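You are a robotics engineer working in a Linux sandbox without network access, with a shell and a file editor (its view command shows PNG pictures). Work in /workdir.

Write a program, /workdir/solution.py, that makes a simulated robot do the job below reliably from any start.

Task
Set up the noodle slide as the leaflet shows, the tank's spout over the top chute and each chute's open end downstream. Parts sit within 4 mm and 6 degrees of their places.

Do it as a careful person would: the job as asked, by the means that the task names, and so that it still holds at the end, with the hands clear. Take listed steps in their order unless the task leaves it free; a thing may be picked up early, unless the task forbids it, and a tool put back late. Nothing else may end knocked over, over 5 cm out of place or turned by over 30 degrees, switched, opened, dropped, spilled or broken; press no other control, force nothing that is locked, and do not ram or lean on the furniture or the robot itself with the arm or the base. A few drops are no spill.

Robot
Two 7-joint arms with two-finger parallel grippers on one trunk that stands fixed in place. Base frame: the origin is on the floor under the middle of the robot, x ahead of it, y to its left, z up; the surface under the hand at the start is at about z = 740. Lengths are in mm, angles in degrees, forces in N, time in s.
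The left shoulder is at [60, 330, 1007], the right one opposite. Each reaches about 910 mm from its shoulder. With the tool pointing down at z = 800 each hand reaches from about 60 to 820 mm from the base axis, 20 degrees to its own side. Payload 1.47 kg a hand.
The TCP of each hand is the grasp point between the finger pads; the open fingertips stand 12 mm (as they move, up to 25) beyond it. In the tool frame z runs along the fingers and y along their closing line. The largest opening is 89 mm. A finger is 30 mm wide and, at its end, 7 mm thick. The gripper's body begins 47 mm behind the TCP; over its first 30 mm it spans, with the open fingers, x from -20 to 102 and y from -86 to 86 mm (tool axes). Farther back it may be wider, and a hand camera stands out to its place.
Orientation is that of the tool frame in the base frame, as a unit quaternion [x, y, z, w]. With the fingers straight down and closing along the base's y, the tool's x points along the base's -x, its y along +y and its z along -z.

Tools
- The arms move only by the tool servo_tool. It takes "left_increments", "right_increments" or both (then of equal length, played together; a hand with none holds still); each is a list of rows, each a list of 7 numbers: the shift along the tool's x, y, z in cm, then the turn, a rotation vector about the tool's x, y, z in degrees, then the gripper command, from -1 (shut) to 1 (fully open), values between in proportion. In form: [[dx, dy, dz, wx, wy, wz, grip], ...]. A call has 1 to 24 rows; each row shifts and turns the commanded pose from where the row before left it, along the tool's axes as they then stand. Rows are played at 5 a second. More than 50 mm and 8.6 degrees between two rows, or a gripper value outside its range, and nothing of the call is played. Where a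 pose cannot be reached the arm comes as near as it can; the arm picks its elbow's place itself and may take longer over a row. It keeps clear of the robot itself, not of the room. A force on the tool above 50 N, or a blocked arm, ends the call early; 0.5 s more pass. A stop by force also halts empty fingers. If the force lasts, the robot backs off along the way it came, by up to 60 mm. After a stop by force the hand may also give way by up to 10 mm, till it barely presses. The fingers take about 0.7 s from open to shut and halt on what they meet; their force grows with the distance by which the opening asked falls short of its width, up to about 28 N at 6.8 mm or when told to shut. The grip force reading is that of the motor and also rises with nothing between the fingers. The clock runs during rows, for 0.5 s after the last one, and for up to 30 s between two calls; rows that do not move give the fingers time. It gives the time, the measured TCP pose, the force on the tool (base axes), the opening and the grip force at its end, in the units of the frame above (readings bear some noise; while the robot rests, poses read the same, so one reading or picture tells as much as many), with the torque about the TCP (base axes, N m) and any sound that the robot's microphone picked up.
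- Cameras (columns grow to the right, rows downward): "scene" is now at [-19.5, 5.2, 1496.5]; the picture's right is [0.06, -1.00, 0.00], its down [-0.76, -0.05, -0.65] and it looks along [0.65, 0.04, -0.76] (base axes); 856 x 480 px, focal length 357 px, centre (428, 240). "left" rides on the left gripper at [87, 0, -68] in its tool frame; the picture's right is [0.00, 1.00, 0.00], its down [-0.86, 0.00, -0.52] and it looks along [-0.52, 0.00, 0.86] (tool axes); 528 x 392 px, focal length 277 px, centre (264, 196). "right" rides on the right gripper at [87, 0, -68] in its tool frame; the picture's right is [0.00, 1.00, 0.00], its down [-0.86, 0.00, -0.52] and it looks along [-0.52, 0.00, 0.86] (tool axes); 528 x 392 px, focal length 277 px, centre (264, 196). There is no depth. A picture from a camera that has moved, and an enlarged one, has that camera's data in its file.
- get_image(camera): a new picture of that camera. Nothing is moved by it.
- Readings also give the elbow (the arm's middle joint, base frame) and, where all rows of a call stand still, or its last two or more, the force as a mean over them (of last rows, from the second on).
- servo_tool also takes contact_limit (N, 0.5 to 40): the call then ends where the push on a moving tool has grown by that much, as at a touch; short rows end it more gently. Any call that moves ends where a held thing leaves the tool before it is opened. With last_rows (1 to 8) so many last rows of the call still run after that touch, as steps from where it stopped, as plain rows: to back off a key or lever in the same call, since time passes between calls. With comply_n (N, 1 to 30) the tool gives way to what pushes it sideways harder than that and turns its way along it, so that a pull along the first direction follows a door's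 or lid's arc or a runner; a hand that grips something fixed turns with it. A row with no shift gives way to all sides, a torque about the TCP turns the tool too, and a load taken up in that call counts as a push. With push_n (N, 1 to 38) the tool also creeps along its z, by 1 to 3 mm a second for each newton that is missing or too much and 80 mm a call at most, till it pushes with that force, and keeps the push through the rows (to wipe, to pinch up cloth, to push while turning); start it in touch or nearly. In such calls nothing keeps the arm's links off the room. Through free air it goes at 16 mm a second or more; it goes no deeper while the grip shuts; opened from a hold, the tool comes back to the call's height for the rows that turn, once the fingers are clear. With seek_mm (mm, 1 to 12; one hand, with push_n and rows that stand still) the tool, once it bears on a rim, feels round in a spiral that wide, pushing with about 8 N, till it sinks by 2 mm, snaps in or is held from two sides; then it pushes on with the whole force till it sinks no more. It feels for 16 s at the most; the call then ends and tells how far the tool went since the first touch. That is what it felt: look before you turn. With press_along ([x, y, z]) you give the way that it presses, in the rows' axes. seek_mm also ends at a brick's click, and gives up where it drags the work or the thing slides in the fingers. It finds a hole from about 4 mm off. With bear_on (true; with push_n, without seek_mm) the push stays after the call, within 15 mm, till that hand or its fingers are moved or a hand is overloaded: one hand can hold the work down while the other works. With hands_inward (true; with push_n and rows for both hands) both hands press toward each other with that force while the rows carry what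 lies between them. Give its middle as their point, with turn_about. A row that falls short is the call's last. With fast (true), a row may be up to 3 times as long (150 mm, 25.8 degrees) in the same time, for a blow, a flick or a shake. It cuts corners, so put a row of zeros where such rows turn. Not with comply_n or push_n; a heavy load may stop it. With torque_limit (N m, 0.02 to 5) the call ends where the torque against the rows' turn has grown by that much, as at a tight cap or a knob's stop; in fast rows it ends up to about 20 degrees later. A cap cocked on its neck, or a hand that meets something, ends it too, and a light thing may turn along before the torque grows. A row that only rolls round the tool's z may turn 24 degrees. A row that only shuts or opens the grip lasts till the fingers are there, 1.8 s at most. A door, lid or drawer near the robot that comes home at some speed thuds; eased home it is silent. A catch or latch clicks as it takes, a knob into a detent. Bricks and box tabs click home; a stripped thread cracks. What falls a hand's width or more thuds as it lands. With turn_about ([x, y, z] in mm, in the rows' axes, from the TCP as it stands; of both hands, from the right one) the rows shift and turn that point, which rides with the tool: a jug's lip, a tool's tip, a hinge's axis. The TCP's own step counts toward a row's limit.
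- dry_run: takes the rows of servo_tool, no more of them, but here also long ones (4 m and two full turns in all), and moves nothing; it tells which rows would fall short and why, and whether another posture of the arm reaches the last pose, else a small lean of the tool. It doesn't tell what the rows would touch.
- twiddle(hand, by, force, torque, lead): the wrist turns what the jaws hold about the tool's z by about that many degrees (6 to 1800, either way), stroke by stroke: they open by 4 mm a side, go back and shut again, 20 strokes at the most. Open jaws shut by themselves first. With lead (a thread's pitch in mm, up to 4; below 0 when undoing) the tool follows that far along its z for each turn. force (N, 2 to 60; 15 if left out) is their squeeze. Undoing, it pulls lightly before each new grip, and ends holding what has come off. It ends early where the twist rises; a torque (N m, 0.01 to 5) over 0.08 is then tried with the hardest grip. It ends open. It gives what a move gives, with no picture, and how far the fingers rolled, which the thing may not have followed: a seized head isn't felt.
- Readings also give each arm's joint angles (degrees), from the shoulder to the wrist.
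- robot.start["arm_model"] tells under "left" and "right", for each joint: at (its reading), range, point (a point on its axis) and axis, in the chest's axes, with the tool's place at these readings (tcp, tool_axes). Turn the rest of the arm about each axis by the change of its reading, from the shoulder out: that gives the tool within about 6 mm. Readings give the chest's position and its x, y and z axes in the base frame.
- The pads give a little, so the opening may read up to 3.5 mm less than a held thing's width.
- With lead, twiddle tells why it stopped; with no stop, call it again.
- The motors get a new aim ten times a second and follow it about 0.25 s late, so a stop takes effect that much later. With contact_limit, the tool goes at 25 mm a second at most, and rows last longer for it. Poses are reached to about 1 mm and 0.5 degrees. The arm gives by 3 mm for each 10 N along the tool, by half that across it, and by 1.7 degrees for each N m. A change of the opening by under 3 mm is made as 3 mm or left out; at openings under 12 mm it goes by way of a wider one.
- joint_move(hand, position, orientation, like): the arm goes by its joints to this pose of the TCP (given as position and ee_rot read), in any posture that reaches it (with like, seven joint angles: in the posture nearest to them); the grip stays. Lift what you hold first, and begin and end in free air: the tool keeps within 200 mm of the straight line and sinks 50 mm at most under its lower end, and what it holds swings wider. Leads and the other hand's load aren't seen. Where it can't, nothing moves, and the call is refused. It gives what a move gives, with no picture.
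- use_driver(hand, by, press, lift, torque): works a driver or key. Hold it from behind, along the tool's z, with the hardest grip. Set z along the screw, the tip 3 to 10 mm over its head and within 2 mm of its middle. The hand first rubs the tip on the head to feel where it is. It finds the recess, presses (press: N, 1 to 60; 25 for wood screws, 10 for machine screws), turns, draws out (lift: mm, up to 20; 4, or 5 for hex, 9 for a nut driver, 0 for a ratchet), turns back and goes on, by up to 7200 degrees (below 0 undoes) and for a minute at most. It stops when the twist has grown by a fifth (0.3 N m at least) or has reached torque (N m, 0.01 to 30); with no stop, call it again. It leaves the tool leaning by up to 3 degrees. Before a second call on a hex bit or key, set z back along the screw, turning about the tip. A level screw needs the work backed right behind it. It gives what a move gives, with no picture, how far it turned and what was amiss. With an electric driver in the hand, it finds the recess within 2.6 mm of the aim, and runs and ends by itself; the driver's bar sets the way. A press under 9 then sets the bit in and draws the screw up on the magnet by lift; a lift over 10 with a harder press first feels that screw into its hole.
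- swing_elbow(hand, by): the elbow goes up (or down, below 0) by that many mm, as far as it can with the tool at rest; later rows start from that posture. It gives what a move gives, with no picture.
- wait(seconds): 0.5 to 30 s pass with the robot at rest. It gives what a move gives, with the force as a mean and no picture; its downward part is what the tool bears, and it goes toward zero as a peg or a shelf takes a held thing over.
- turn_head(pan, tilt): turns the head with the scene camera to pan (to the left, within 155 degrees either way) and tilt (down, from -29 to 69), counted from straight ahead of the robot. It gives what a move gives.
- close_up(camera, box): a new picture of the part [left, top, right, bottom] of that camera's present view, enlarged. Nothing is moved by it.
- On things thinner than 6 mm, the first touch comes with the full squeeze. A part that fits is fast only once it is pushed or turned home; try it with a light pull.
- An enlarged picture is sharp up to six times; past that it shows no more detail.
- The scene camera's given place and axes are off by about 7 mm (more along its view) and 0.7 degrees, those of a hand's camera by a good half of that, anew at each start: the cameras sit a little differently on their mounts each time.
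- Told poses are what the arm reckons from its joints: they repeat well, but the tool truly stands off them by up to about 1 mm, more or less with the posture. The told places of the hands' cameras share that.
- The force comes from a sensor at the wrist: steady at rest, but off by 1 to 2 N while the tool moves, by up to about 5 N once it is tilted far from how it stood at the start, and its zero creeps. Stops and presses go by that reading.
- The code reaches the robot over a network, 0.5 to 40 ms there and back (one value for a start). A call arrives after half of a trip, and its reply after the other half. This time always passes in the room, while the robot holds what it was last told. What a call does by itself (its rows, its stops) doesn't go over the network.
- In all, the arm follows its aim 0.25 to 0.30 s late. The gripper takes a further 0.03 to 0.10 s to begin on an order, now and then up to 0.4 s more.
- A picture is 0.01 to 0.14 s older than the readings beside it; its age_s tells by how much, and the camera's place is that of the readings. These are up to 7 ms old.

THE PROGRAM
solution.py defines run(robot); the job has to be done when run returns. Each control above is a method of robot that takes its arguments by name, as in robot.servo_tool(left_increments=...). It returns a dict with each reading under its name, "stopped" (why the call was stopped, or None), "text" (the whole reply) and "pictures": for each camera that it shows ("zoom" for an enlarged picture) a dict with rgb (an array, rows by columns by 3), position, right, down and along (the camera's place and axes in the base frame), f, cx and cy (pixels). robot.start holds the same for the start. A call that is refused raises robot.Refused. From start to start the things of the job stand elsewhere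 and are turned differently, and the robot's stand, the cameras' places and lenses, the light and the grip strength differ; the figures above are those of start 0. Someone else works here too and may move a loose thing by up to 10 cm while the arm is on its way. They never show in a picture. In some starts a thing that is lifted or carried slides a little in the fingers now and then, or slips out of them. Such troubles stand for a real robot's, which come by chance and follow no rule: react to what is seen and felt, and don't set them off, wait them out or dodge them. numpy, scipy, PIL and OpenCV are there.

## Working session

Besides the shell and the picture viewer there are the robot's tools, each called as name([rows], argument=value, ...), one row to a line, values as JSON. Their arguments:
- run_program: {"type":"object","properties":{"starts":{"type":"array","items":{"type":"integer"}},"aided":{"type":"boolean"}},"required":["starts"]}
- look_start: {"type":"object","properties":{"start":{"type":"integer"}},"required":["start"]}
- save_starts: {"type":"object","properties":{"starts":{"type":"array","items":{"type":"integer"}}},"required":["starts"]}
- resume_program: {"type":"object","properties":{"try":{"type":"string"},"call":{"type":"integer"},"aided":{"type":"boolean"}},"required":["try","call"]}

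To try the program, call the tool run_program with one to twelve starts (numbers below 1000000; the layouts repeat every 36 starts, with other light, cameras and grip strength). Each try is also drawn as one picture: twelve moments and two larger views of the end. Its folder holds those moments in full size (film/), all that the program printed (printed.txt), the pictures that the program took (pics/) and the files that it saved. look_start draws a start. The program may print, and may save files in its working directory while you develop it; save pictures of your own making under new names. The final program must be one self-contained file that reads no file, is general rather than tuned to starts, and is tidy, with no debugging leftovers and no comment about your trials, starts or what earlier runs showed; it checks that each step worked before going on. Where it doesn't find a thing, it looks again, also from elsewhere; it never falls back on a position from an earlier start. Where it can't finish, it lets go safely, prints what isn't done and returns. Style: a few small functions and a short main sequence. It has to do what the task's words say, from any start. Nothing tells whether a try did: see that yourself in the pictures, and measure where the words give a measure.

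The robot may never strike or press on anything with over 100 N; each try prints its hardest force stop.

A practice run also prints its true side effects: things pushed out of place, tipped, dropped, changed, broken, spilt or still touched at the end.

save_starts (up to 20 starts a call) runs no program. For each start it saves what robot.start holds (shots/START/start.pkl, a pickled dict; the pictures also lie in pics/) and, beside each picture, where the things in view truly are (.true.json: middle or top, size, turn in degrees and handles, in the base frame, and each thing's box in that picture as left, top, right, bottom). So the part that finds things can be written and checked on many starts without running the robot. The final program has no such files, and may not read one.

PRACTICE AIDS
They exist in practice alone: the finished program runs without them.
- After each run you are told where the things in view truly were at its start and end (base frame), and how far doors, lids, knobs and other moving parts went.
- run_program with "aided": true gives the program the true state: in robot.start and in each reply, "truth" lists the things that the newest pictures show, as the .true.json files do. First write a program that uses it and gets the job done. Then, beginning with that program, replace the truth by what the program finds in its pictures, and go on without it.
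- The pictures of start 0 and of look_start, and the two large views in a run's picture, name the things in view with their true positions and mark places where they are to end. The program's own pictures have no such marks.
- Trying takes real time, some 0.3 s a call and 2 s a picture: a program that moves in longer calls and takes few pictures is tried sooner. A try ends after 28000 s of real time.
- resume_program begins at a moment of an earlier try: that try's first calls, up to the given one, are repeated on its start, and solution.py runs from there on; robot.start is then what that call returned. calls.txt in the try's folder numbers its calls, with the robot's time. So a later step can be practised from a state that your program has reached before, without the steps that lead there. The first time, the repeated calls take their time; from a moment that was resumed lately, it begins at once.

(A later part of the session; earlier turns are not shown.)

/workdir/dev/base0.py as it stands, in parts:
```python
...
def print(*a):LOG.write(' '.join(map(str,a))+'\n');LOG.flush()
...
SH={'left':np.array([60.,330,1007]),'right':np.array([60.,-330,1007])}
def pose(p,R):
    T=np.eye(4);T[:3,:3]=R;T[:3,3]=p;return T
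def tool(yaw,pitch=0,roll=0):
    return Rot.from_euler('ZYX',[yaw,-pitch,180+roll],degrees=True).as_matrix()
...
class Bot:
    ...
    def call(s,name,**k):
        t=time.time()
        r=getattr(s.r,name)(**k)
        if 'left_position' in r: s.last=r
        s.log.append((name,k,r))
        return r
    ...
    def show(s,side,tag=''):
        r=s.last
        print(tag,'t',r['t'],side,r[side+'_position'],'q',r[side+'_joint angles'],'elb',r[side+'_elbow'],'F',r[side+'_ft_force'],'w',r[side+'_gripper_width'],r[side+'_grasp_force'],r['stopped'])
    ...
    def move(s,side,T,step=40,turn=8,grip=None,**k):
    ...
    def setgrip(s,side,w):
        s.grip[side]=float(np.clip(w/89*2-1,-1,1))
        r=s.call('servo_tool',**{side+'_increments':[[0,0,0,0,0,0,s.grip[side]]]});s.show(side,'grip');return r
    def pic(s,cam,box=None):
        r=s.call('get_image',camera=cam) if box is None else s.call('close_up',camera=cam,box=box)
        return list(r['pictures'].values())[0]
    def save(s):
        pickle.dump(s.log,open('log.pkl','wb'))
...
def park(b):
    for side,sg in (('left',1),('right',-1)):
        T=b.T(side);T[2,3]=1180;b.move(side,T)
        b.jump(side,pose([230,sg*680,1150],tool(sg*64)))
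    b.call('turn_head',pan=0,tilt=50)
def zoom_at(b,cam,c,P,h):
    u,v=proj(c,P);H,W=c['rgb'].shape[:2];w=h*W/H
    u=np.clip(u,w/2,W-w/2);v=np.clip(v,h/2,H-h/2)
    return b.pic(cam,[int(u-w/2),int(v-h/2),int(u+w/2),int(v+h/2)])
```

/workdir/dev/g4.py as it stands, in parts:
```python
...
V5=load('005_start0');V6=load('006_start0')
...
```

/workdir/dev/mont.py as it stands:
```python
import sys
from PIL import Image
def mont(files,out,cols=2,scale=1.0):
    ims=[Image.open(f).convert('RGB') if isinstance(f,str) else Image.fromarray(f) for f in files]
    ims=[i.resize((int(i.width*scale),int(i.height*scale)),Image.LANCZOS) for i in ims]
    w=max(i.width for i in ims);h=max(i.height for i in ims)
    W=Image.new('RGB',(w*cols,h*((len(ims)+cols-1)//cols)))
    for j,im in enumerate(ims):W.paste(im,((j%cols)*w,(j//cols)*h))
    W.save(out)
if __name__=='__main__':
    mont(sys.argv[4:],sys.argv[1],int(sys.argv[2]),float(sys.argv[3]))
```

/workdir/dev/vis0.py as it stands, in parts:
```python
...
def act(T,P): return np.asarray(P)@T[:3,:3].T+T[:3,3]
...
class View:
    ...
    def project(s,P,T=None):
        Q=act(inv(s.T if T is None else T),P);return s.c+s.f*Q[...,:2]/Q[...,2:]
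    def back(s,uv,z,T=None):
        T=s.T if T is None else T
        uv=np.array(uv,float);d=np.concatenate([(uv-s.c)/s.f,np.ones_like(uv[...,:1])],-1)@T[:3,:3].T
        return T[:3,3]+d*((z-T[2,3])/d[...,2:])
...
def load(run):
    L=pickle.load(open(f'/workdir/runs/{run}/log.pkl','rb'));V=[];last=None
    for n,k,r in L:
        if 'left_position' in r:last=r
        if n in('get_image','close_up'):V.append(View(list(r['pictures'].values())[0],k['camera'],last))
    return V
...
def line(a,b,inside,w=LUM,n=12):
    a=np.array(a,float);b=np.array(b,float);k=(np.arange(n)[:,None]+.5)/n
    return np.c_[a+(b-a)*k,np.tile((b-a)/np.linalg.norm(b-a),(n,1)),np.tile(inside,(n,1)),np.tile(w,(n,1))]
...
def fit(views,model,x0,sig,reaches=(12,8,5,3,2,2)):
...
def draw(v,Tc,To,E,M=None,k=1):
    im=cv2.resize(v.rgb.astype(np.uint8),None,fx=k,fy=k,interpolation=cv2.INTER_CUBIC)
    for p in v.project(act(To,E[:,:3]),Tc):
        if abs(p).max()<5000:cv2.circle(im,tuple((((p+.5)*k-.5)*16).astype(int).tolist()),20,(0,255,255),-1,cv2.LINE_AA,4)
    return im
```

View /workdir/pics/a.png

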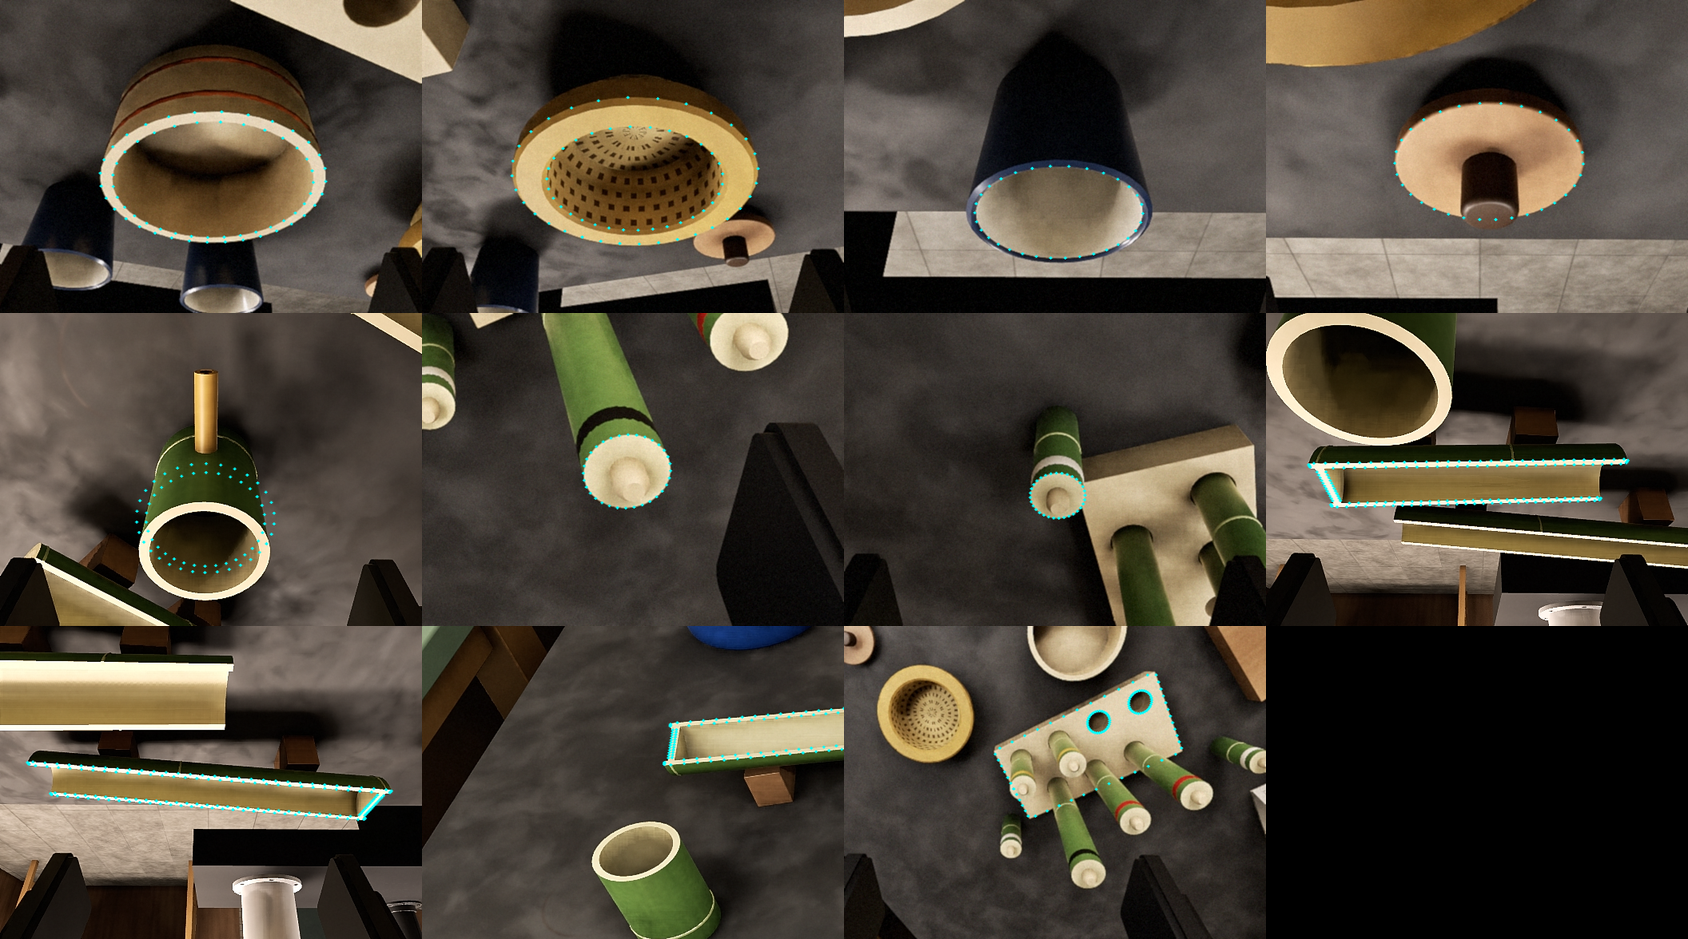

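```bash
cd /workdir/dev; grep -o '{"name": "tank lid[^}]*}' ../shots/18/pics/000_scene.true.json; cat > ex4.py <<'EOF'
def run(robot):
    b=Bot(robot)
    try: main(b)
    finally: b.save()
def wrap(a):return (a+180)%360-180
def az(side,p):return np.degrees(np.arctan2(p[1]-SH[side][1],p[0]-60))
def main(b):
    park(b)
    c=b.pic('scene')
    for P in ([620,420,780],[620,20,780],[620,-380,780]):zoom_at(b,'scene',c,P,200*c['f']/357)
    prev={}
    def truth():return b.last['truth']
    def watch(tag):
        cur={(t['name'],tuple(t['centre']),t['yaw'],t['tilt']) for t in truth()}
        old=prev.get('s',cur);prev['s']=cur
        print('W',tag,b.last['t'],b.last['left_position'],b.last['right_position'],b.last['left_gripper_width'],b.last['right_gripper_width'],sorted(cur-old),b.last['stopped'],b.last.get('sound'))
    watch('start')
    jobs=[('right','dipping cup',0,75,25),('left','short bamboo chute',0,60,20),('right','dipping cup',1,75,25),('right','longest bamboo post',0,45,88),('left','long bamboo chute',0,60,20)]
    for side,name,k,w,dz in jobs:
        def get(near=None):
            L=[t for t in truth() if t['name']==name]
            L.sort(key=lambda t:np.linalg.norm(np.array(t['centre'][:2])-(SH[side][:2] if near is None else near[:2])))
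            return L[k if near is None else 0] if len(L)>k else None
        t=get()
        if t is None or np.linalg.norm(np.array(t['centre'][:2])-SH[side][:2])>670:continue
        def tp(t,up=0):
            p=np.array(t['centre'])+[0,0,dz+up];a=az(side,p)
            y=0 if 'post' in name else a+(t['yaw']-a+90)%180-90 if 'chute' in name else (-60 if p[1]<-200 else 90)
            return pose(p,tool(y))
        sg=1 if side=='left' else -1
        b.move(side,pose([380,sg*330,1080],tool(0)));b.setgrip(side,w);watch('home')
        U=tp(t);U[2,3]=1030;b.move(side,U);watch('over '+name);t=get(np.array(t['centre']))
        b.move(side,tp(t,70));watch('hover');b.call('wait',seconds=.5);b.show(side,'waited');b.pic(side);t=get(np.array(t['centre']))
        T=tp(t);b.move(side,T,contact_limit=6);watch('down');b.setgrip(side,0);watch('shut')
        b.move(side,tp(t,30));watch('lift');b.pic(side)
        H=tp(t,130 if 'post' not in name else 50)
        for d in ([0,0,0],[-30,0,0],[0,0,0],[-30,0,0],[0,0,0]):
            G=H.copy();G[:3,3]+=d;b.move(side,G);watch('carry')
        b.pic(side)
        if b.last[side+'_gripper_width']>10:
            b.move(side,tp(t,30));b.move(side,T,contact_limit=6);watch('put')
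        b.setgrip(side,w);b.move(side,U);watch('up');b.move(side,pose([300,sg*500,1120],tool(sg*30)))
    b.pic('scene');watch('end')
EOF
cat base0.py ex4.py > ../solution.py
```

```text
{"name": "tank lid", "centre": [356.0, -282.0, 754.0], "size": [54.0, 54.0, 28.0], "yaw": -36.0, "tilt": 0, "foot_top_z": [740.0, 768.0], "box": [550, 298, 573, 319]}
```

run_program(starts=[3,4,7,8,10,16], aided=true)

```text
start 3: the program ran to its end; ended at 146 s after 115 calls; force stops 0; side effects: none; picture: runs/007_start3/film.png
truly, at the start (base frame, mm): noodle slide board middle [529.0, 124.0, 754.0], turned -91.0 degrees; short bamboo post middle [430.0, -378.0, 784.0], turned -155.0 degrees; short bamboo post middle [379.0, -12.0, 784.0], turned 159.0 degrees; medium bamboo post middle [642.0, -254.0, 812.0], turned -82.0 degrees; medium bamboo post middle [649.0, -303.0, 812.0], turned -82.0 degrees; long bamboo post middle [684.0, -172.0, 834.0], turned -82.0 degrees; long bamboo post middle [690.0, -222.0, 834.0], turned -82.0 degrees; longest bamboo post middle [697.0, -272.0, 855.0], turned -82.0 degrees; long bamboo chute middle [510.0, 398.0, 766.0], turned -174.0 degrees; short bamboo chute middle [411.0, 640.0, 765.0], turned 42.0 degrees; long bamboo chute middle [497.0, 486.0, 766.0], turned 180.0 degrees; catch pail middle [526.0, -144.0, 762.0], turned -94.0 degrees; woven strainer middle [473.0, -281.0, 760.0], turned 12.0 degrees; dipping cup middle [363.0, -107.0, 765.0], turned 121.0 degrees; dipping cup middle [350.0, -234.0, 765.0], turned 86.0 degrees; bamboo water tank middle [658.0, 575.0, 775.0], turned -48.0 degrees
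truly, at the end (base frame, mm): noodle slide board middle [529.0, 124.0, 754.0], turned -91.0 degrees; short bamboo post middle [430.0, -378.0, 784.0], turned -155.0 degrees; short bamboo post middle [379.0, -12.0, 784.0], turned 159.0 degrees; medium bamboo post middle [642.0, -254.0, 812.0], turned -82.0 degrees; medium bamboo post middle [649.0, -303.0, 812.0], turned -82.0 degrees; long bamboo post middle [684.0, -172.0, 834.0], turned -82.0 degrees; long bamboo post middle [690.0, -222.0, 834.0], turned -82.0 degrees; longest bamboo post middle [697.0, -272.0, 855.0], turned -82.0 degrees; long bamboo chute middle [510.0, 398.0, 766.0], turned -174.0 degrees; short bamboo chute middle [410.0, 639.0, 765.0], turned 42.0 degrees; long bamboo chute middle [497.0, 486.0, 766.0], turned 180.0 degrees; catch pail middle [526.0, -144.0, 762.0], turned -94.0 degrees; woven strainer middle [473.0, -281.0, 760.0], turned 12.0 degrees; dipping cup middle [364.0, -107.0, 765.0], turned 121.0 degrees; dipping cup middle [351.0, -234.0, 765.0], turned 86.0 degrees; bamboo water tank middle [658.0, 575.0, 775.0], turned -48.0 degrees

start 4: the program ran to its end; ended at 146 s after 115 calls; force stops 0; side effects: none; picture: runs/007_start4/film.png
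truly, at the start (base frame, mm): noodle slide board middle [531.0, 94.0, 754.0], turned 177.0 degrees; short bamboo post middle [714.0, -203.0, 784.0], turned 25.0 degrees; short bamboo post middle [724.0, -110.0, 784.0], turned -176.0 degrees; medium bamboo post middle [581.0, -197.0, 812.0], turned -90.0 degrees; medium bamboo post middle [581.0, -247.0, 812.0], turned -90.0 degrees; long bamboo post middle [634.0, -122.0, 834.0], turned -90.0 degrees; long bamboo post middle [633.0, -172.0, 834.0], turned -90.0 degrees; longest bamboo post middle [633.0, -222.0, 855.0], turned -90.0 degrees; long bamboo chute middle [471.0, 329.0, 766.0], turned 145.0 degrees; short bamboo chute middle [440.0, 550.0, 765.0], turned 180.0 degrees; long bamboo chute middle [552.0, 474.0, 766.0], turned -176.0 degrees; catch pail middle [480.0, -116.0, 762.0], turned -76.0 degrees; woven strainer middle [562.0, -358.0, 760.0], turned -161.0 degrees; dipping cup middle [367.0, -98.0, 765.0], turned -73.0 degrees; dipping cup middle [360.0, -251.0, 765.0], turned -174.0 degrees; bamboo water tank middle [590.0, 587.0, 775.0], turned 100.0 degrees
truly, at the end (base frame, mm): noodle slide board middle [531.0, 94.0, 754.0], turned 177.0 degrees; short bamboo post middle [714.0, -203.0, 784.0], turned 25.0 degrees; short bamboo post middle [724.0, -110.0, 784.0], turned -176.0 degrees; medium bamboo post middle [581.0, -197.0, 812.0], turned -90.0 degrees; medium bamboo post middle [581.0, -247.0, 812.0], turned -90.0 degrees; long bamboo post middle [634.0, -122.0, 834.0], turned -90.0 degrees; long bamboo post middle [633.0, -172.0, 834.0], turned -90.0 degrees; longest bamboo post middle [633.0, -222.0, 855.0], turned -90.0 degrees; long bamboo chute middle [472.0, 330.0, 766.0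], turned 145.0 degrees; short bamboo chute middle [440.0, 550.0, 765.0], turned 180.0 degrees; long bamboo chute middle [552.0, 474.0, 766.0], turned -176.0 degrees; catch pail middle [480.0, -116.0, 762.0], turned -76.0 degrees; woven strainer middle [562.0, -358.0, 760.0], turned -161.0 degrees; dipping cup middle [367.0, -99.0, 765.0], turned -74.0 degrees; dipping cup middle [360.0, -251.0, 765.0], turned -174.0 degrees; bamboo water tank middle [590.0, 587.0, 775.0], turned 100.0 degrees

start 7: the program ran to its end; ended at 152 s after 115 calls; force stops 0; side effects: none; picture: runs/007_start7/film.png
truly, at the start (base frame, mm): noodle slide board middle [510.0, 145.0, 754.0], turned 72.0 degrees; short bamboo post middle [502.0, -425.0, 784.0], turned 87.0 degrees; short bamboo post middle [291.0, -265.0, 784.0], turned 163.0 degrees; medium bamboo post middle [577.0, -255.0, 812.0], turned -92.0 degrees; medium bamboo post middle [575.0, -305.0, 812.0], turned -92.0 degrees; long bamboo post middle [631.0, -182.0, 834.0], turned -92.0 degrees; long bamboo post middle [629.0, -232.0, 834.0], turned -92.0 degrees; longest bamboo post middle [628.0, -282.0, 855.0], turned -92.0 degrees; long bamboo chute middle [466.0, 408.0, 766.0], turned -178.0 degrees; short bamboo chute middle [424.0, 623.0, 765.0], turned 3.0 degrees; long bamboo chute middle [421.0, 491.0, 766.0], turned 172.0 degrees; catch pail middle [420.0, -152.0, 762.0], turned -87.0 degrees; woven strainer middle [466.0, -292.0, 760.0], turned -86.0 degrees; dipping cup middle [280.0, -79.0, 765.0], turned -84.0 degrees; dipping cup middle [289.0, 35.0, 765.0], turned -87.0 degrees; bamboo water tank middle [635.0, 547.0, 775.0], turned -8.0 degrees
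truly, at the end (base frame, mm): noodle slide board middle [510.0, 145.0, 754.0], turned 72.0 degrees; short bamboo post middle [502.0, -425.0, 784.0], turned 87.0 degrees; short bamboo post middle [291.0, -265.0, 784.0], turned 163.0 degrees; medium bamboo post middle [577.0, -255.0, 812.0], turned -92.0 degrees; medium bamboo post middle [575.0, -305.0, 812.0], turned -92.0 degrees; long bamboo post middle [631.0, -182.0, 834.0], turned -92.0 degrees; long bamboo post middle [629.0, -232.0, 834.0], turned -92.0 degrees; longest bamboo post middle [629.0, -282.0, 855.0], turned -92.0 degrees; long bamboo chute middle [466.0, 408.0, 766.0], turned -178.0 degrees; short bamboo chute middle [425.0, 622.0, 765.0], turned 3.0 degrees; long bamboo chute middle [422.0, 491.0, 766.0], turned 172.0 degrees; catch pail middle [420.0, -152.0, 762.0], turned -87.0 degrees; woven strainer middle [466.0, -292.0, 760.0], turned -86.0 degrees; dipping cup middle [280.0, -79.0, 765.0], turned -84.0 degrees; dipping cup middle [289.0, 33.0, 765.0], turned -87.0 degrees; bamboo water tank middle [635.0, 547.0, 775.0], turned -8.0 degrees

start 8: the program ran to its end; ended at 138 s after 113 calls; force stops 0; side effects: none; picture: runs/007_start8/film.png
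truly, at the start (base frame, mm): noodle slide board middle [463.0, 30.0, 754.0], turned -91.0 degrees; short bamboo post middle [493.0, -238.0, 784.0], turned -45.0 degrees; short bamboo post middle [666.0, -116.0, 784.0], turned 84.0 degrees; medium bamboo post middle [544.0, -315.0, 812.0], turned -90.0 degrees; medium bamboo post middle [544.0, -365.0, 812.0], turned -90.0 degrees; long bamboo post middle [596.0, -240.0, 834.0], turned -90.0 degrees; long bamboo post middle [596.0, -290.0, 834.0], turned -90.0 degrees; longest bamboo post middle [596.0, -340.0, 855.0], turned -90.0 degrees; long bamboo chute middle [492.0, 297.0, 766.0], turned 177.0 degrees; short bamboo chute middle [414.0, 548.0, 765.0], turned 41.0 degrees; long bamboo chute middle [412.0, 394.0, 766.0], turned -171.0 degrees; catch pail middle [766.0, -292.0, 762.0], turned -101.0 degrees; woven strainer middle [407.0, -382.0, 760.0], turned 66.0 degrees; dipping cup middle [289.0, -58.0, 765.0], turned 139.0 degrees; dipping cup middle [276.0, -334.0, 765.0], turned 91.0 degrees; bamboo water tank middle [602.0, 472.0, 775.0], turned -179.0 degrees
truly, at the end (base frame, mm): noodle slide board middle [463.0, 30.0, 754.0], turned -91.0 degrees; short bamboo post middle [493.0, -238.0, 784.0], turned -45.0 degrees; short bamboo post middle [666.0, -116.0, 784.0], turned 84.0 degrees; medium bamboo post middle [544.0, -315.0, 812.0], turned -90.0 degrees; medium bamboo post middle [544.0, -365.0, 812.0], turned -90.0 degrees; long bamboo post middle [596.0, -240.0, 834.0], turned -90.0 degrees; long bamboo post middle [596.0, -290.0, 834.0], turned -90.0 degrees; longest bamboo post middle [596.0, -340.0, 855.0], turned -96.0 degrees; long bamboo chute middle [492.0, 297.0, 766.0], turned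 177.0 degrees; short bamboo chute middle [450.0, 565.0, 765.0], turned 50.0 degrees; long bamboo chute middle [412.0, 394.0, 766.0], turned -171.0 degrees; catch pail middle [766.0, -292.0, 762.0], turned -101.0 degrees; woven strainer middle [407.0, -382.0, 760.0], turned 66.0 degrees; dipping cup middle [288.0, -59.0, 765.0], turned 139.0 degrees; dipping cup middle [276.0, -334.0, 765.0], turned 92.0 degrees; bamboo water tank middle [602.0, 472.0, 775.0], turned -179.0 degrees

start 10: the program ran to its end; ended at 145 s after 113 calls; force stops 0; side effects: none; picture: runs/007_start10/film.png
truly, at the start (base frame, mm): noodle slide board middle [433.0, 237.0, 754.0], turned -95.0 degrees; short bamboo post middle [599.0, 336.0, 784.0], turned -130.0 degrees; short bamboo post middle [654.0, 206.0, 784.0], turned -159.0 degrees; medium bamboo post middle [567.0, -168.0, 812.0], turned -75.0 degrees; medium bamboo post middle [580.0, -216.0, 812.0], turned -75.0 degrees; long bamboo post middle [598.0, -82.0, 834.0], turned -75.0 degrees; long bamboo post middle [611.0, -130.0, 834.0], turned -75.0 degrees; longest bamboo post middle [624.0, -179.0, 855.0], turned -75.0 degrees; long bamboo chute middle [722.0, 482.0, 766.0], turned 88.0 degrees; short bamboo chute middle [402.0, 590.0, 765.0], turned -179.0 degrees; long bamboo chute middle [419.0, 521.0, 766.0], turned 3.0 degrees; catch pail middle [438.0, -64.0, 762.0], turned -98.0 degrees; woven strainer middle [377.0, -357.0, 760.0], turned 80.0 degrees; dipping cup middle [337.0, -180.0, 765.0], turned 173.0 degrees; dipping cup middle [325.0, -37.0, 765.0], turned -40.0 degrees; bamboo water tank middle [460.0, 713.0, 775.0], turned 26.0 degrees
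truly, at the end (base frame, mm): noodle slide board middle [433.0, 237.0, 754.0], turned -95.0 degrees; short bamboo post middle [599.0, 336.0, 784.0], turned -130.0 degrees; short bamboo post middle [654.0, 206.0, 784.0], turned -159.0 degrees; medium bamboo post middle [567.0, -168.0, 812.0], turned -75.0 degrees; medium bamboo post middle [580.0, -216.0, 812.0], turned -75.0 degrees; long bamboo post middle [598.0, -82.0, 834.0], turned -75.0 degrees; long bamboo post middle [611.0, -130.0, 834.0], turned -75.0 degrees; longest bamboo post middle [623.0, -180.0, 855.0], turned -75.0 degrees; long bamboo chute middle [722.0, 482.0, 766.0], turned 88.0 degrees; short bamboo chute middle [402.0, 590.0, 765.0], turned -179.0 degrees; long bamboo chute middle [419.0, 521.0, 766.0], turned 3.0 degrees; catch pail middle [438.0, -64.0, 762.0], turned -98.0 degrees; woven strainer middle [377.0, -357.0, 760.0], turned 80.0 degrees; dipping cup middle [343.0, -117.0, 765.0], turned 166.0 degrees; dipping cup middle [325.0, -38.0, 765.0], turned -40.0 degrees; bamboo water tank middle [460.0, 713.0, 775.0], turned 26.0 degrees

start 16: the program ran to its end; ended at 142 s after 115 calls; force stops 0; side effects: none; picture: runs/007_start16/film.png
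truly, at the start (base frame, mm): noodle slide board middle [479.0, 82.0, 754.0], turned -99.0 degrees; short bamboo post middle [672.0, 177.0, 784.0], turned -41.0 degrees; short bamboo post middle [713.0, -301.0, 784.0], turned -123.0 degrees; medium bamboo post middle [594.0, -265.0, 812.0], turned -90.0 degrees; medium bamboo post middle [594.0, -315.0, 812.0], turned -90.0 degrees; long bamboo post middle [646.0, -190.0, 834.0], turned -90.0 degrees; long bamboo post middle [646.0, -240.0, 834.0], turned -90.0 degrees; longest bamboo post middle [646.0, -290.0, 855.0], turned -90.0 degrees; long bamboo chute middle [504.0, 361.0, 766.0], turned 180.0 degrees; short bamboo chute middle [443.0, 576.0, 765.0], turned -109.0 degrees; long bamboo chute middle [510.0, 423.0, 766.0], turned 180.0 degrees; catch pail middle [356.0, -408.0, 762.0], turned -92.0 degrees; woven strainer middle [491.0, -337.0, 760.0], turned -96.0 degrees; dipping cup middle [494.0, -211.0, 765.0], turned 126.0 degrees; dipping cup middle [509.0, -463.0, 765.0], turned -33.0 degrees; bamboo water tank middle [569.0, 518.0, 775.0], turned 176.0 degrees
truly, at the end (base frame, mm): noodle slide board middle [479.0, 82.0, 754.0], turned -99.0 degrees; short bamboo post middle [672.0, 177.0, 784.0], turned -41.0 degrees; short bamboo post middle [713.0, -301.0, 784.0], turned -123.0 degrees; medium bamboo post middle [594.0, -265.0, 812.0], turned -90.0 degrees; medium bamboo post middle [594.0, -315.0, 812.0], turned -90.0 degrees; long bamboo post middle [646.0, -190.0, 834.0], turned -90.0 degrees; long bamboo post middle [646.0, -240.0, 834.0], turned -90.0 degrees; longest bamboo post middle [645.0, -291.0, 855.0], turned -90.0 degrees; long bamboo chute middle [504.0, 362.0, 766.0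], turned -180.0 degrees; short bamboo chute middle [444.0, 578.0, 765.0], turned -109.0 degrees; long bamboo chute middle [511.0, 425.0, 766.0], turned -179.0 degrees; catch pail middle [356.0, -408.0, 762.0], turned -92.0 degrees; woven strainer middle [491.0, -337.0, 760.0], turned -96.0 degrees; dipping cup middle [493.0, -211.0, 765.0], turned 126.0 degrees; dipping cup middle [508.0, -464.0, 765.0], turned -33.0 degrees; bamboo water tank middle [569.0, 518.0, 775.0], turned 176.0 degrees
```

```bash
cd /workdir; ls -la --time-style=full-iso runs/007*/film.png | awk '{print $7,$9}'; grep "^W" runs/007_start8/log.txt | sed -n '12,40p' | sed 's/bamboo //g' | cut -c1-330; echo; grep "^W" runs/007_start10/log.txt | sed -n '1,16p'| cut -c1-260; grep -B1 "^waited" runs/007_start3/log.txt | cut -c1-100; grep -B2 "^W hover" runs/007_start3/log.txt | grep err
```

```text
00:00:00.000000000 runs/007_start10/film.png
00:00:00.000000000 runs/007_start16/film.png
00:00:00.000000000 runs/007_start3/film.png
00:00:00.000000000 runs/007_start4/film.png
00:00:00.000000000 runs/007_start7/film.png
00:00:00.000000000 runs/007_start8/film.png
W carry 29.9 [229.5, 680.1, 1149.7] [275.4, -333.7, 920.3] 88.8 55.6 [('dipping cup', (275.0, -334.0, 896.0), 91.0, 0)] None None
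W put 32.8 [229.7, 680.1, 1149.7] [276.1, -333.7, 790.3] 88.8 55.6 [('dipping cup', (276.0, -334.0, 765.0), 91.0, 1)] None None
W up 35.7 [229.8, 680.1, 1149.7] [276.7, -335.2, 1029.3] 88.8 75.2 [('dipping cup', (276.0, -334.0, 765.0), 92.0, 0)] None None
W home 42.4 [379.9, 329.3, 1079.5] [300.5, -499.2, 1121.1] 60.0 75.2 [] None None
W over short chute 44.4 [414.0, 549.7, 1031.4] [300.6, -499.1, 1121.1] 60.0 75.2 [] None None
W hover 46.0 [414.1, 546.1, 855.4] [300.4, -499.3, 1121.1] 60.0 75.2 [] None None
W down 50.3 [413.9, 548.6, 784.2] [300.5, -499.2, 1121.1] 60.0 75.2 [] None None
W shut 52.0 [413.9, 548.2, 784.7] [300.5, -499.2, 1121.1] 43.6 75.2 [] None None
W lift 52.7 [413.8, 547.2, 814.4] [300.5, -499.1, 1121.1] 43.6 75.2 [('short chute', (414.0, 547.0, 795.0), 41.0, 0)] None None
W carry 53.9 [414.0, 549.3, 914.7] [300.5, -499.1, 1121.2] 5.6 75.2 [('short chute', (449.0, 566.0, 766.0), 52.0, 2)] stopped in row 3 (left hand): the held thing left the tool; the commanded pose is now the measured one None
W carry 54.6 [384.0, 547.2, 914.9] [300.4, -499.2, 1121.1] 0.0 75.2 [('short chute', (450.0, 565.0, 765.0), 50.0, 0)] None None
W carry 55.3 [414.0, 548.6, 915.5] [300.5, -499.2, 1121.1] 0.0 75.2 [] None None
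W carry 56.1 [384.0, 548.0, 914.0] [300.5, -499.2, 1121.1] 0.0 75.2 [] None None
W carry 56.8 [414.4, 548.0, 916.2] [300.5, -499.2, 1121.1] 0.0 75.2 [] None None
W up 59.1 [413.7, 547.4, 1029.7] [300.5, -499.1, 1121.1] 60.4 75.2 [] None None
W home 62.8 [300.1, 500.5, 1120.5] [379.6, -330.2, 1079.6] 60.4 75.2 [] None None
W over dipping cup 65.9 [300.0, 500.6, 1120.5] [288.4, -57.8, 1030.7] 60.4 75.2 [] None None
W hover 67.4 [300.1, 500.5, 1120.5] [288.3, -57.5, 860.6] 60.4 75.2 [] None None
W down 71.8 [300.1, 500.6, 1120.5] [289.5, -58.4, 789.1] 60.4 75.2 [] None None
W shut 73.5 [300.1, 500.5, 1120.5] [289.4, -58.5, 789.2] 60.4 54.4 [] None None
W lift 74.2 [300.1, 500.5, 1120.5] [288.3, -57.8, 819.4] 60.4 54.4 [('dipping cup', (288.0, -57.0, 796.0), 139.0, 0)] None None
W carry 75.3 [300.1, 500.5, 1120.5] [289.3, -58.0, 921.2] 60.4 54.4 [('dipping cup', (289.0, -57.0, 897.0), 139.0, 0)] None None
W carry 76.2 [300.2, 500.6, 1120.5] [259.8, -57.8, 919.5] 60.4 54.4 [('dipping cup', (259.0, -57.0, 896.0), 139.0, 0)] None None
W carry 77.0 [300.0, 500.5, 1120.5] [288.6, -57.4, 920.6] 60.4 54.4 [('dipping cup', (288.0, -57.0, 897.0), 139.0, 0)] None None
W carry 77.7 [300.2, 500.5, 1120.5] [258.6, -58.8, 919.6] 60.4 54.4 [('dipping cup', (258.0, -58.0, 896.0), 139.0, 0)] None None
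W carry 78.4 [300.0, 500.4, 1120.5] [289.5, -57.5, 919.7] 60.4 54.4 [('dipping cup', (289.0, -57.0, 896.0), 139.0, 0)] None None
W put 81.3 [300.1, 500.5, 1120.5] [289.1, -58.4, 789.5] 60.4 54.4 [('dipping cup', (289.0, -58.0, 765.0), 139.0, 0)] None None
W up 84.2 [300.2, 500.5, 1120.5] [288.1, -59.1, 1029.9] 60.4 75.2 [('dipping cup', (288.0, -59.0, 765.0), 139.0, 0)] None None
W home 90.7 [300.1, 500.5, 1120.5] [380.8, -330.2, 1079.2] 60.4 45.2 [] None None

W start 11.7 [229.8, 679.7, 1150.4] [229.8, -679.7, 1150.1] 88.7 88.7 [] None None
W home 16.9 [229.8, 679.9, 1150.2] [380.1, -330.5, 1079.9] 88.7 74.8 [] None None
W over dipping cup 19.9 [229.7, 679.9, 1150.3] [336.9, -180.1, 1029.4] 88.7 74.8 [] None None
W hover 21.4 [229.8, 679.9, 1150.2] [336.7, -179.0, 860.5] 88.7 74.8 [] None None
W down 25.8 [229.8, 679.9, 1150.2] [337.6, -180.2, 789.6] 88.7 74.8 [('dipping cup', (343.0, -117.0, 765.0), 166.0, 0)] None None
W shut 27.2 [229.8, 679.9, 1150.2] [337.7, -180.3, 789.6] 88.7 0.0 [] None None
W lift 27.9 [229.9, 679.8, 1150.2] [336.7, -179.5, 820.3] 88.7 0.0 [] None None
W carry 29.1 [229.9, 679.9, 1150.2] [337.8, -180.4, 919.9] 88.7 0.0 [] None None
W carry 29.8 [229.8, 679.9, 1150.3] [306.2, -180.4, 919.1] 88.7 0.0 [] None None
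W carry 30.6 [229.7, 679.9, 1150.2] [338.0, -179.3, 921.0] 88.7 0.0 [] None None
W carry 31.4 [230.1, 680.0, 1149.9] [306.2, -180.3, 919.3] 88.7 0.0 [] None None
W carry 32.1 [229.9, 679.9, 1149.9] [337.6, -180.2, 919.9] 88.7 0.0 [] None None
W up 34.7 [230.0, 679.9, 1150.0] [337.1, -179.6, 1031.2] 88.7 75.1 [] None None
W home 42.4 [378.8, 329.6, 1079.1] [300.6, -499.9, 1120.3] 60.0 75.1 [] None None
W over short bamboo chute 44.4 [402.0, 591.0, 1029.2] [300.6, -499.9, 1120.3] 60.0 75.1 [] None None
W hover 45.9 [402.0, 590.1, 855.4] [300.3, -499.9, 1120.2] 60.0 75.1 [] None None
W hover 18.6 [229.6, 680.1, 1149.9] [350.4, -234.3, 860.5] 88.9 74.9 [] None None
waited t 19.7 right [350.4, -234.5, 860.7] q [-43.9, -46.4, 62.3, 155.0, 47.4, 61.1, 40.9] elb [-49.
--
W hover 47.0 [410.4, 638.3, 854.4] [300.4, -499.8, 1119.1] 60.0 75.2 [] None None
waited t 48.0 left [409.8, 638.5, 854.0] q [-52.1, 8.6, 11.0, 126.7, -2.6, 45.2, 2.3] elb [126.0, 39
--
W hover 73.3 [299.6, 499.7, 1119.6] [363.1, -106.3, 860.1] 60.4 75.2 [] None None
waited t 74.3 right [363.4, -106.5, 860.4] q [-4.6, -10.8, 41.0, 145.1, 10.6, 43.5, -62.0] elb [47.0
--
W hover 100.1 [299.8, 499.7, 1119.6] [696.8, -272.1, 1012.1] 60.4 45.2 [] None None
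waited t 101.1 right [696.8, -271.9, 1012.4] q [-14.9, 41.1, 37.5, 57.5, -23.8, 88.3, 15.7] elb [284
--
W hover 127.3 [510.2, 399.4, 855.5] [298.9, -498.8, 1121.9] 60.4 44.5 [] None None
waited t 128.3 left [509.6, 399.4, 855.4] q [-41.4, 7.3, 33.0, 129.5, -5.9, 44.4, 1.7] elb [140.2, 3
   err [ 0.46 -0.2  -0.5 ] [-0.02 -0.26 -0.41] []
   err [-1.58  0.86  0.6 ] [ 0.23 -0.28  0.27] []
   err [ 0.7  0.1 -0.1] [ 0.16  0.16 -0.16] []
   err [-0.2  0.1  0.9] [-0.34 -0.34 -0.34] []
   err [ 0.35 -1.37  0.5 ] [ 0.11  0.01 -0.07] []
```

```bash
cd /workdir/dev; cat > g6.py <<'EOF'
from g4 import *
from scipy.optimize import least_squares
v=V5[0]
px=np.array([[334.5,81.5],[476.5,85],[470,190],[338,184.5]])
def corners(x):
    T=pose([x[0],x[1],740],[0,0,x[2]])@pose((0,0,0),[0,x[3],0]);w,h=x[4:6]
    return act(T,np.array([[0,w/2,h],[0,-w/2,h],[0,-w/2,0],[0,w/2,0]]))
o=least_squares(lambda x:(v.project(corners(x))-px).ravel(),[830,80,0,15,420,297]);print(o.x,o.fun,corners(o.x))
def leaf(g):
    T=pose((0,0,0),[0,g[2],0]);P=lambda y,h:act(T,[0,y,h]);w,h=g[0]/2,g[1];B=np.array([0,0,1.])
    return np.vstack([line(P(w,g[3]),P(w,h),[0,-1,0],B,20),line(P(-w,g[3]),P(-w,h),[0,1,0],B,20),line(P(-w,h),P(w,h),[0,0,-1],B,20),line(P(-w,g[3]),P(w,g[3]),[0,0,1],B,20)])
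views=[V5[7],V5[0]]
def model(x,i):return views[i].T,pose([x[0],x[1],740],[0,0,x[2]]),leaf(x[3:])
x,s,r,M=fit(views,model,[*o.x[:3],o.x[4],o.x[5],o.x[3],0],[10,10,3,10,10,3,.01],(12,8,5,3,2));print(x,np.median(abs(r)))
print('tin',v.back([[224,126],[264,124],[244,114],[245,137]],740+130),v.back([[232,160],[272,158],[252,169]],740))
V=load('007_start4');V8=load('007_start8')
mont([draw(views[0],*model(x,0))]+[u.rgb.astype(np.uint8) for u in (V[1],V8[3],V8[1])],'../pics/a.png',2,.9)
EOF
python3 g6.py
```

```text
[833.17  80.8   -2.47  34.51 422.44 307.57] [ 0.03 -0.33  0.06  0.33 -0.06 -0.31 -0.03  0.31] [[1016.38  284.31  993.44]
 [ 998.17 -137.73  993.44]
 [ 824.07 -130.22  740.  ]
 [ 842.28  291.82  740.  ]]
[841.66  83.86  -3.04 422.66 304.03  30.07   0.  ] 0.10118104207420342
tin [[ 968.09  648.36  870.  ]
 [ 981.34  526.2   870.  ]
 [1039.5   609.38  870.  ]
 [ 909.11  562.35  870.  ]] [[965.92 675.77 740.  ]
 [978.86 542.39 740.  ]
 [918.36 591.88 740.  ]]
```

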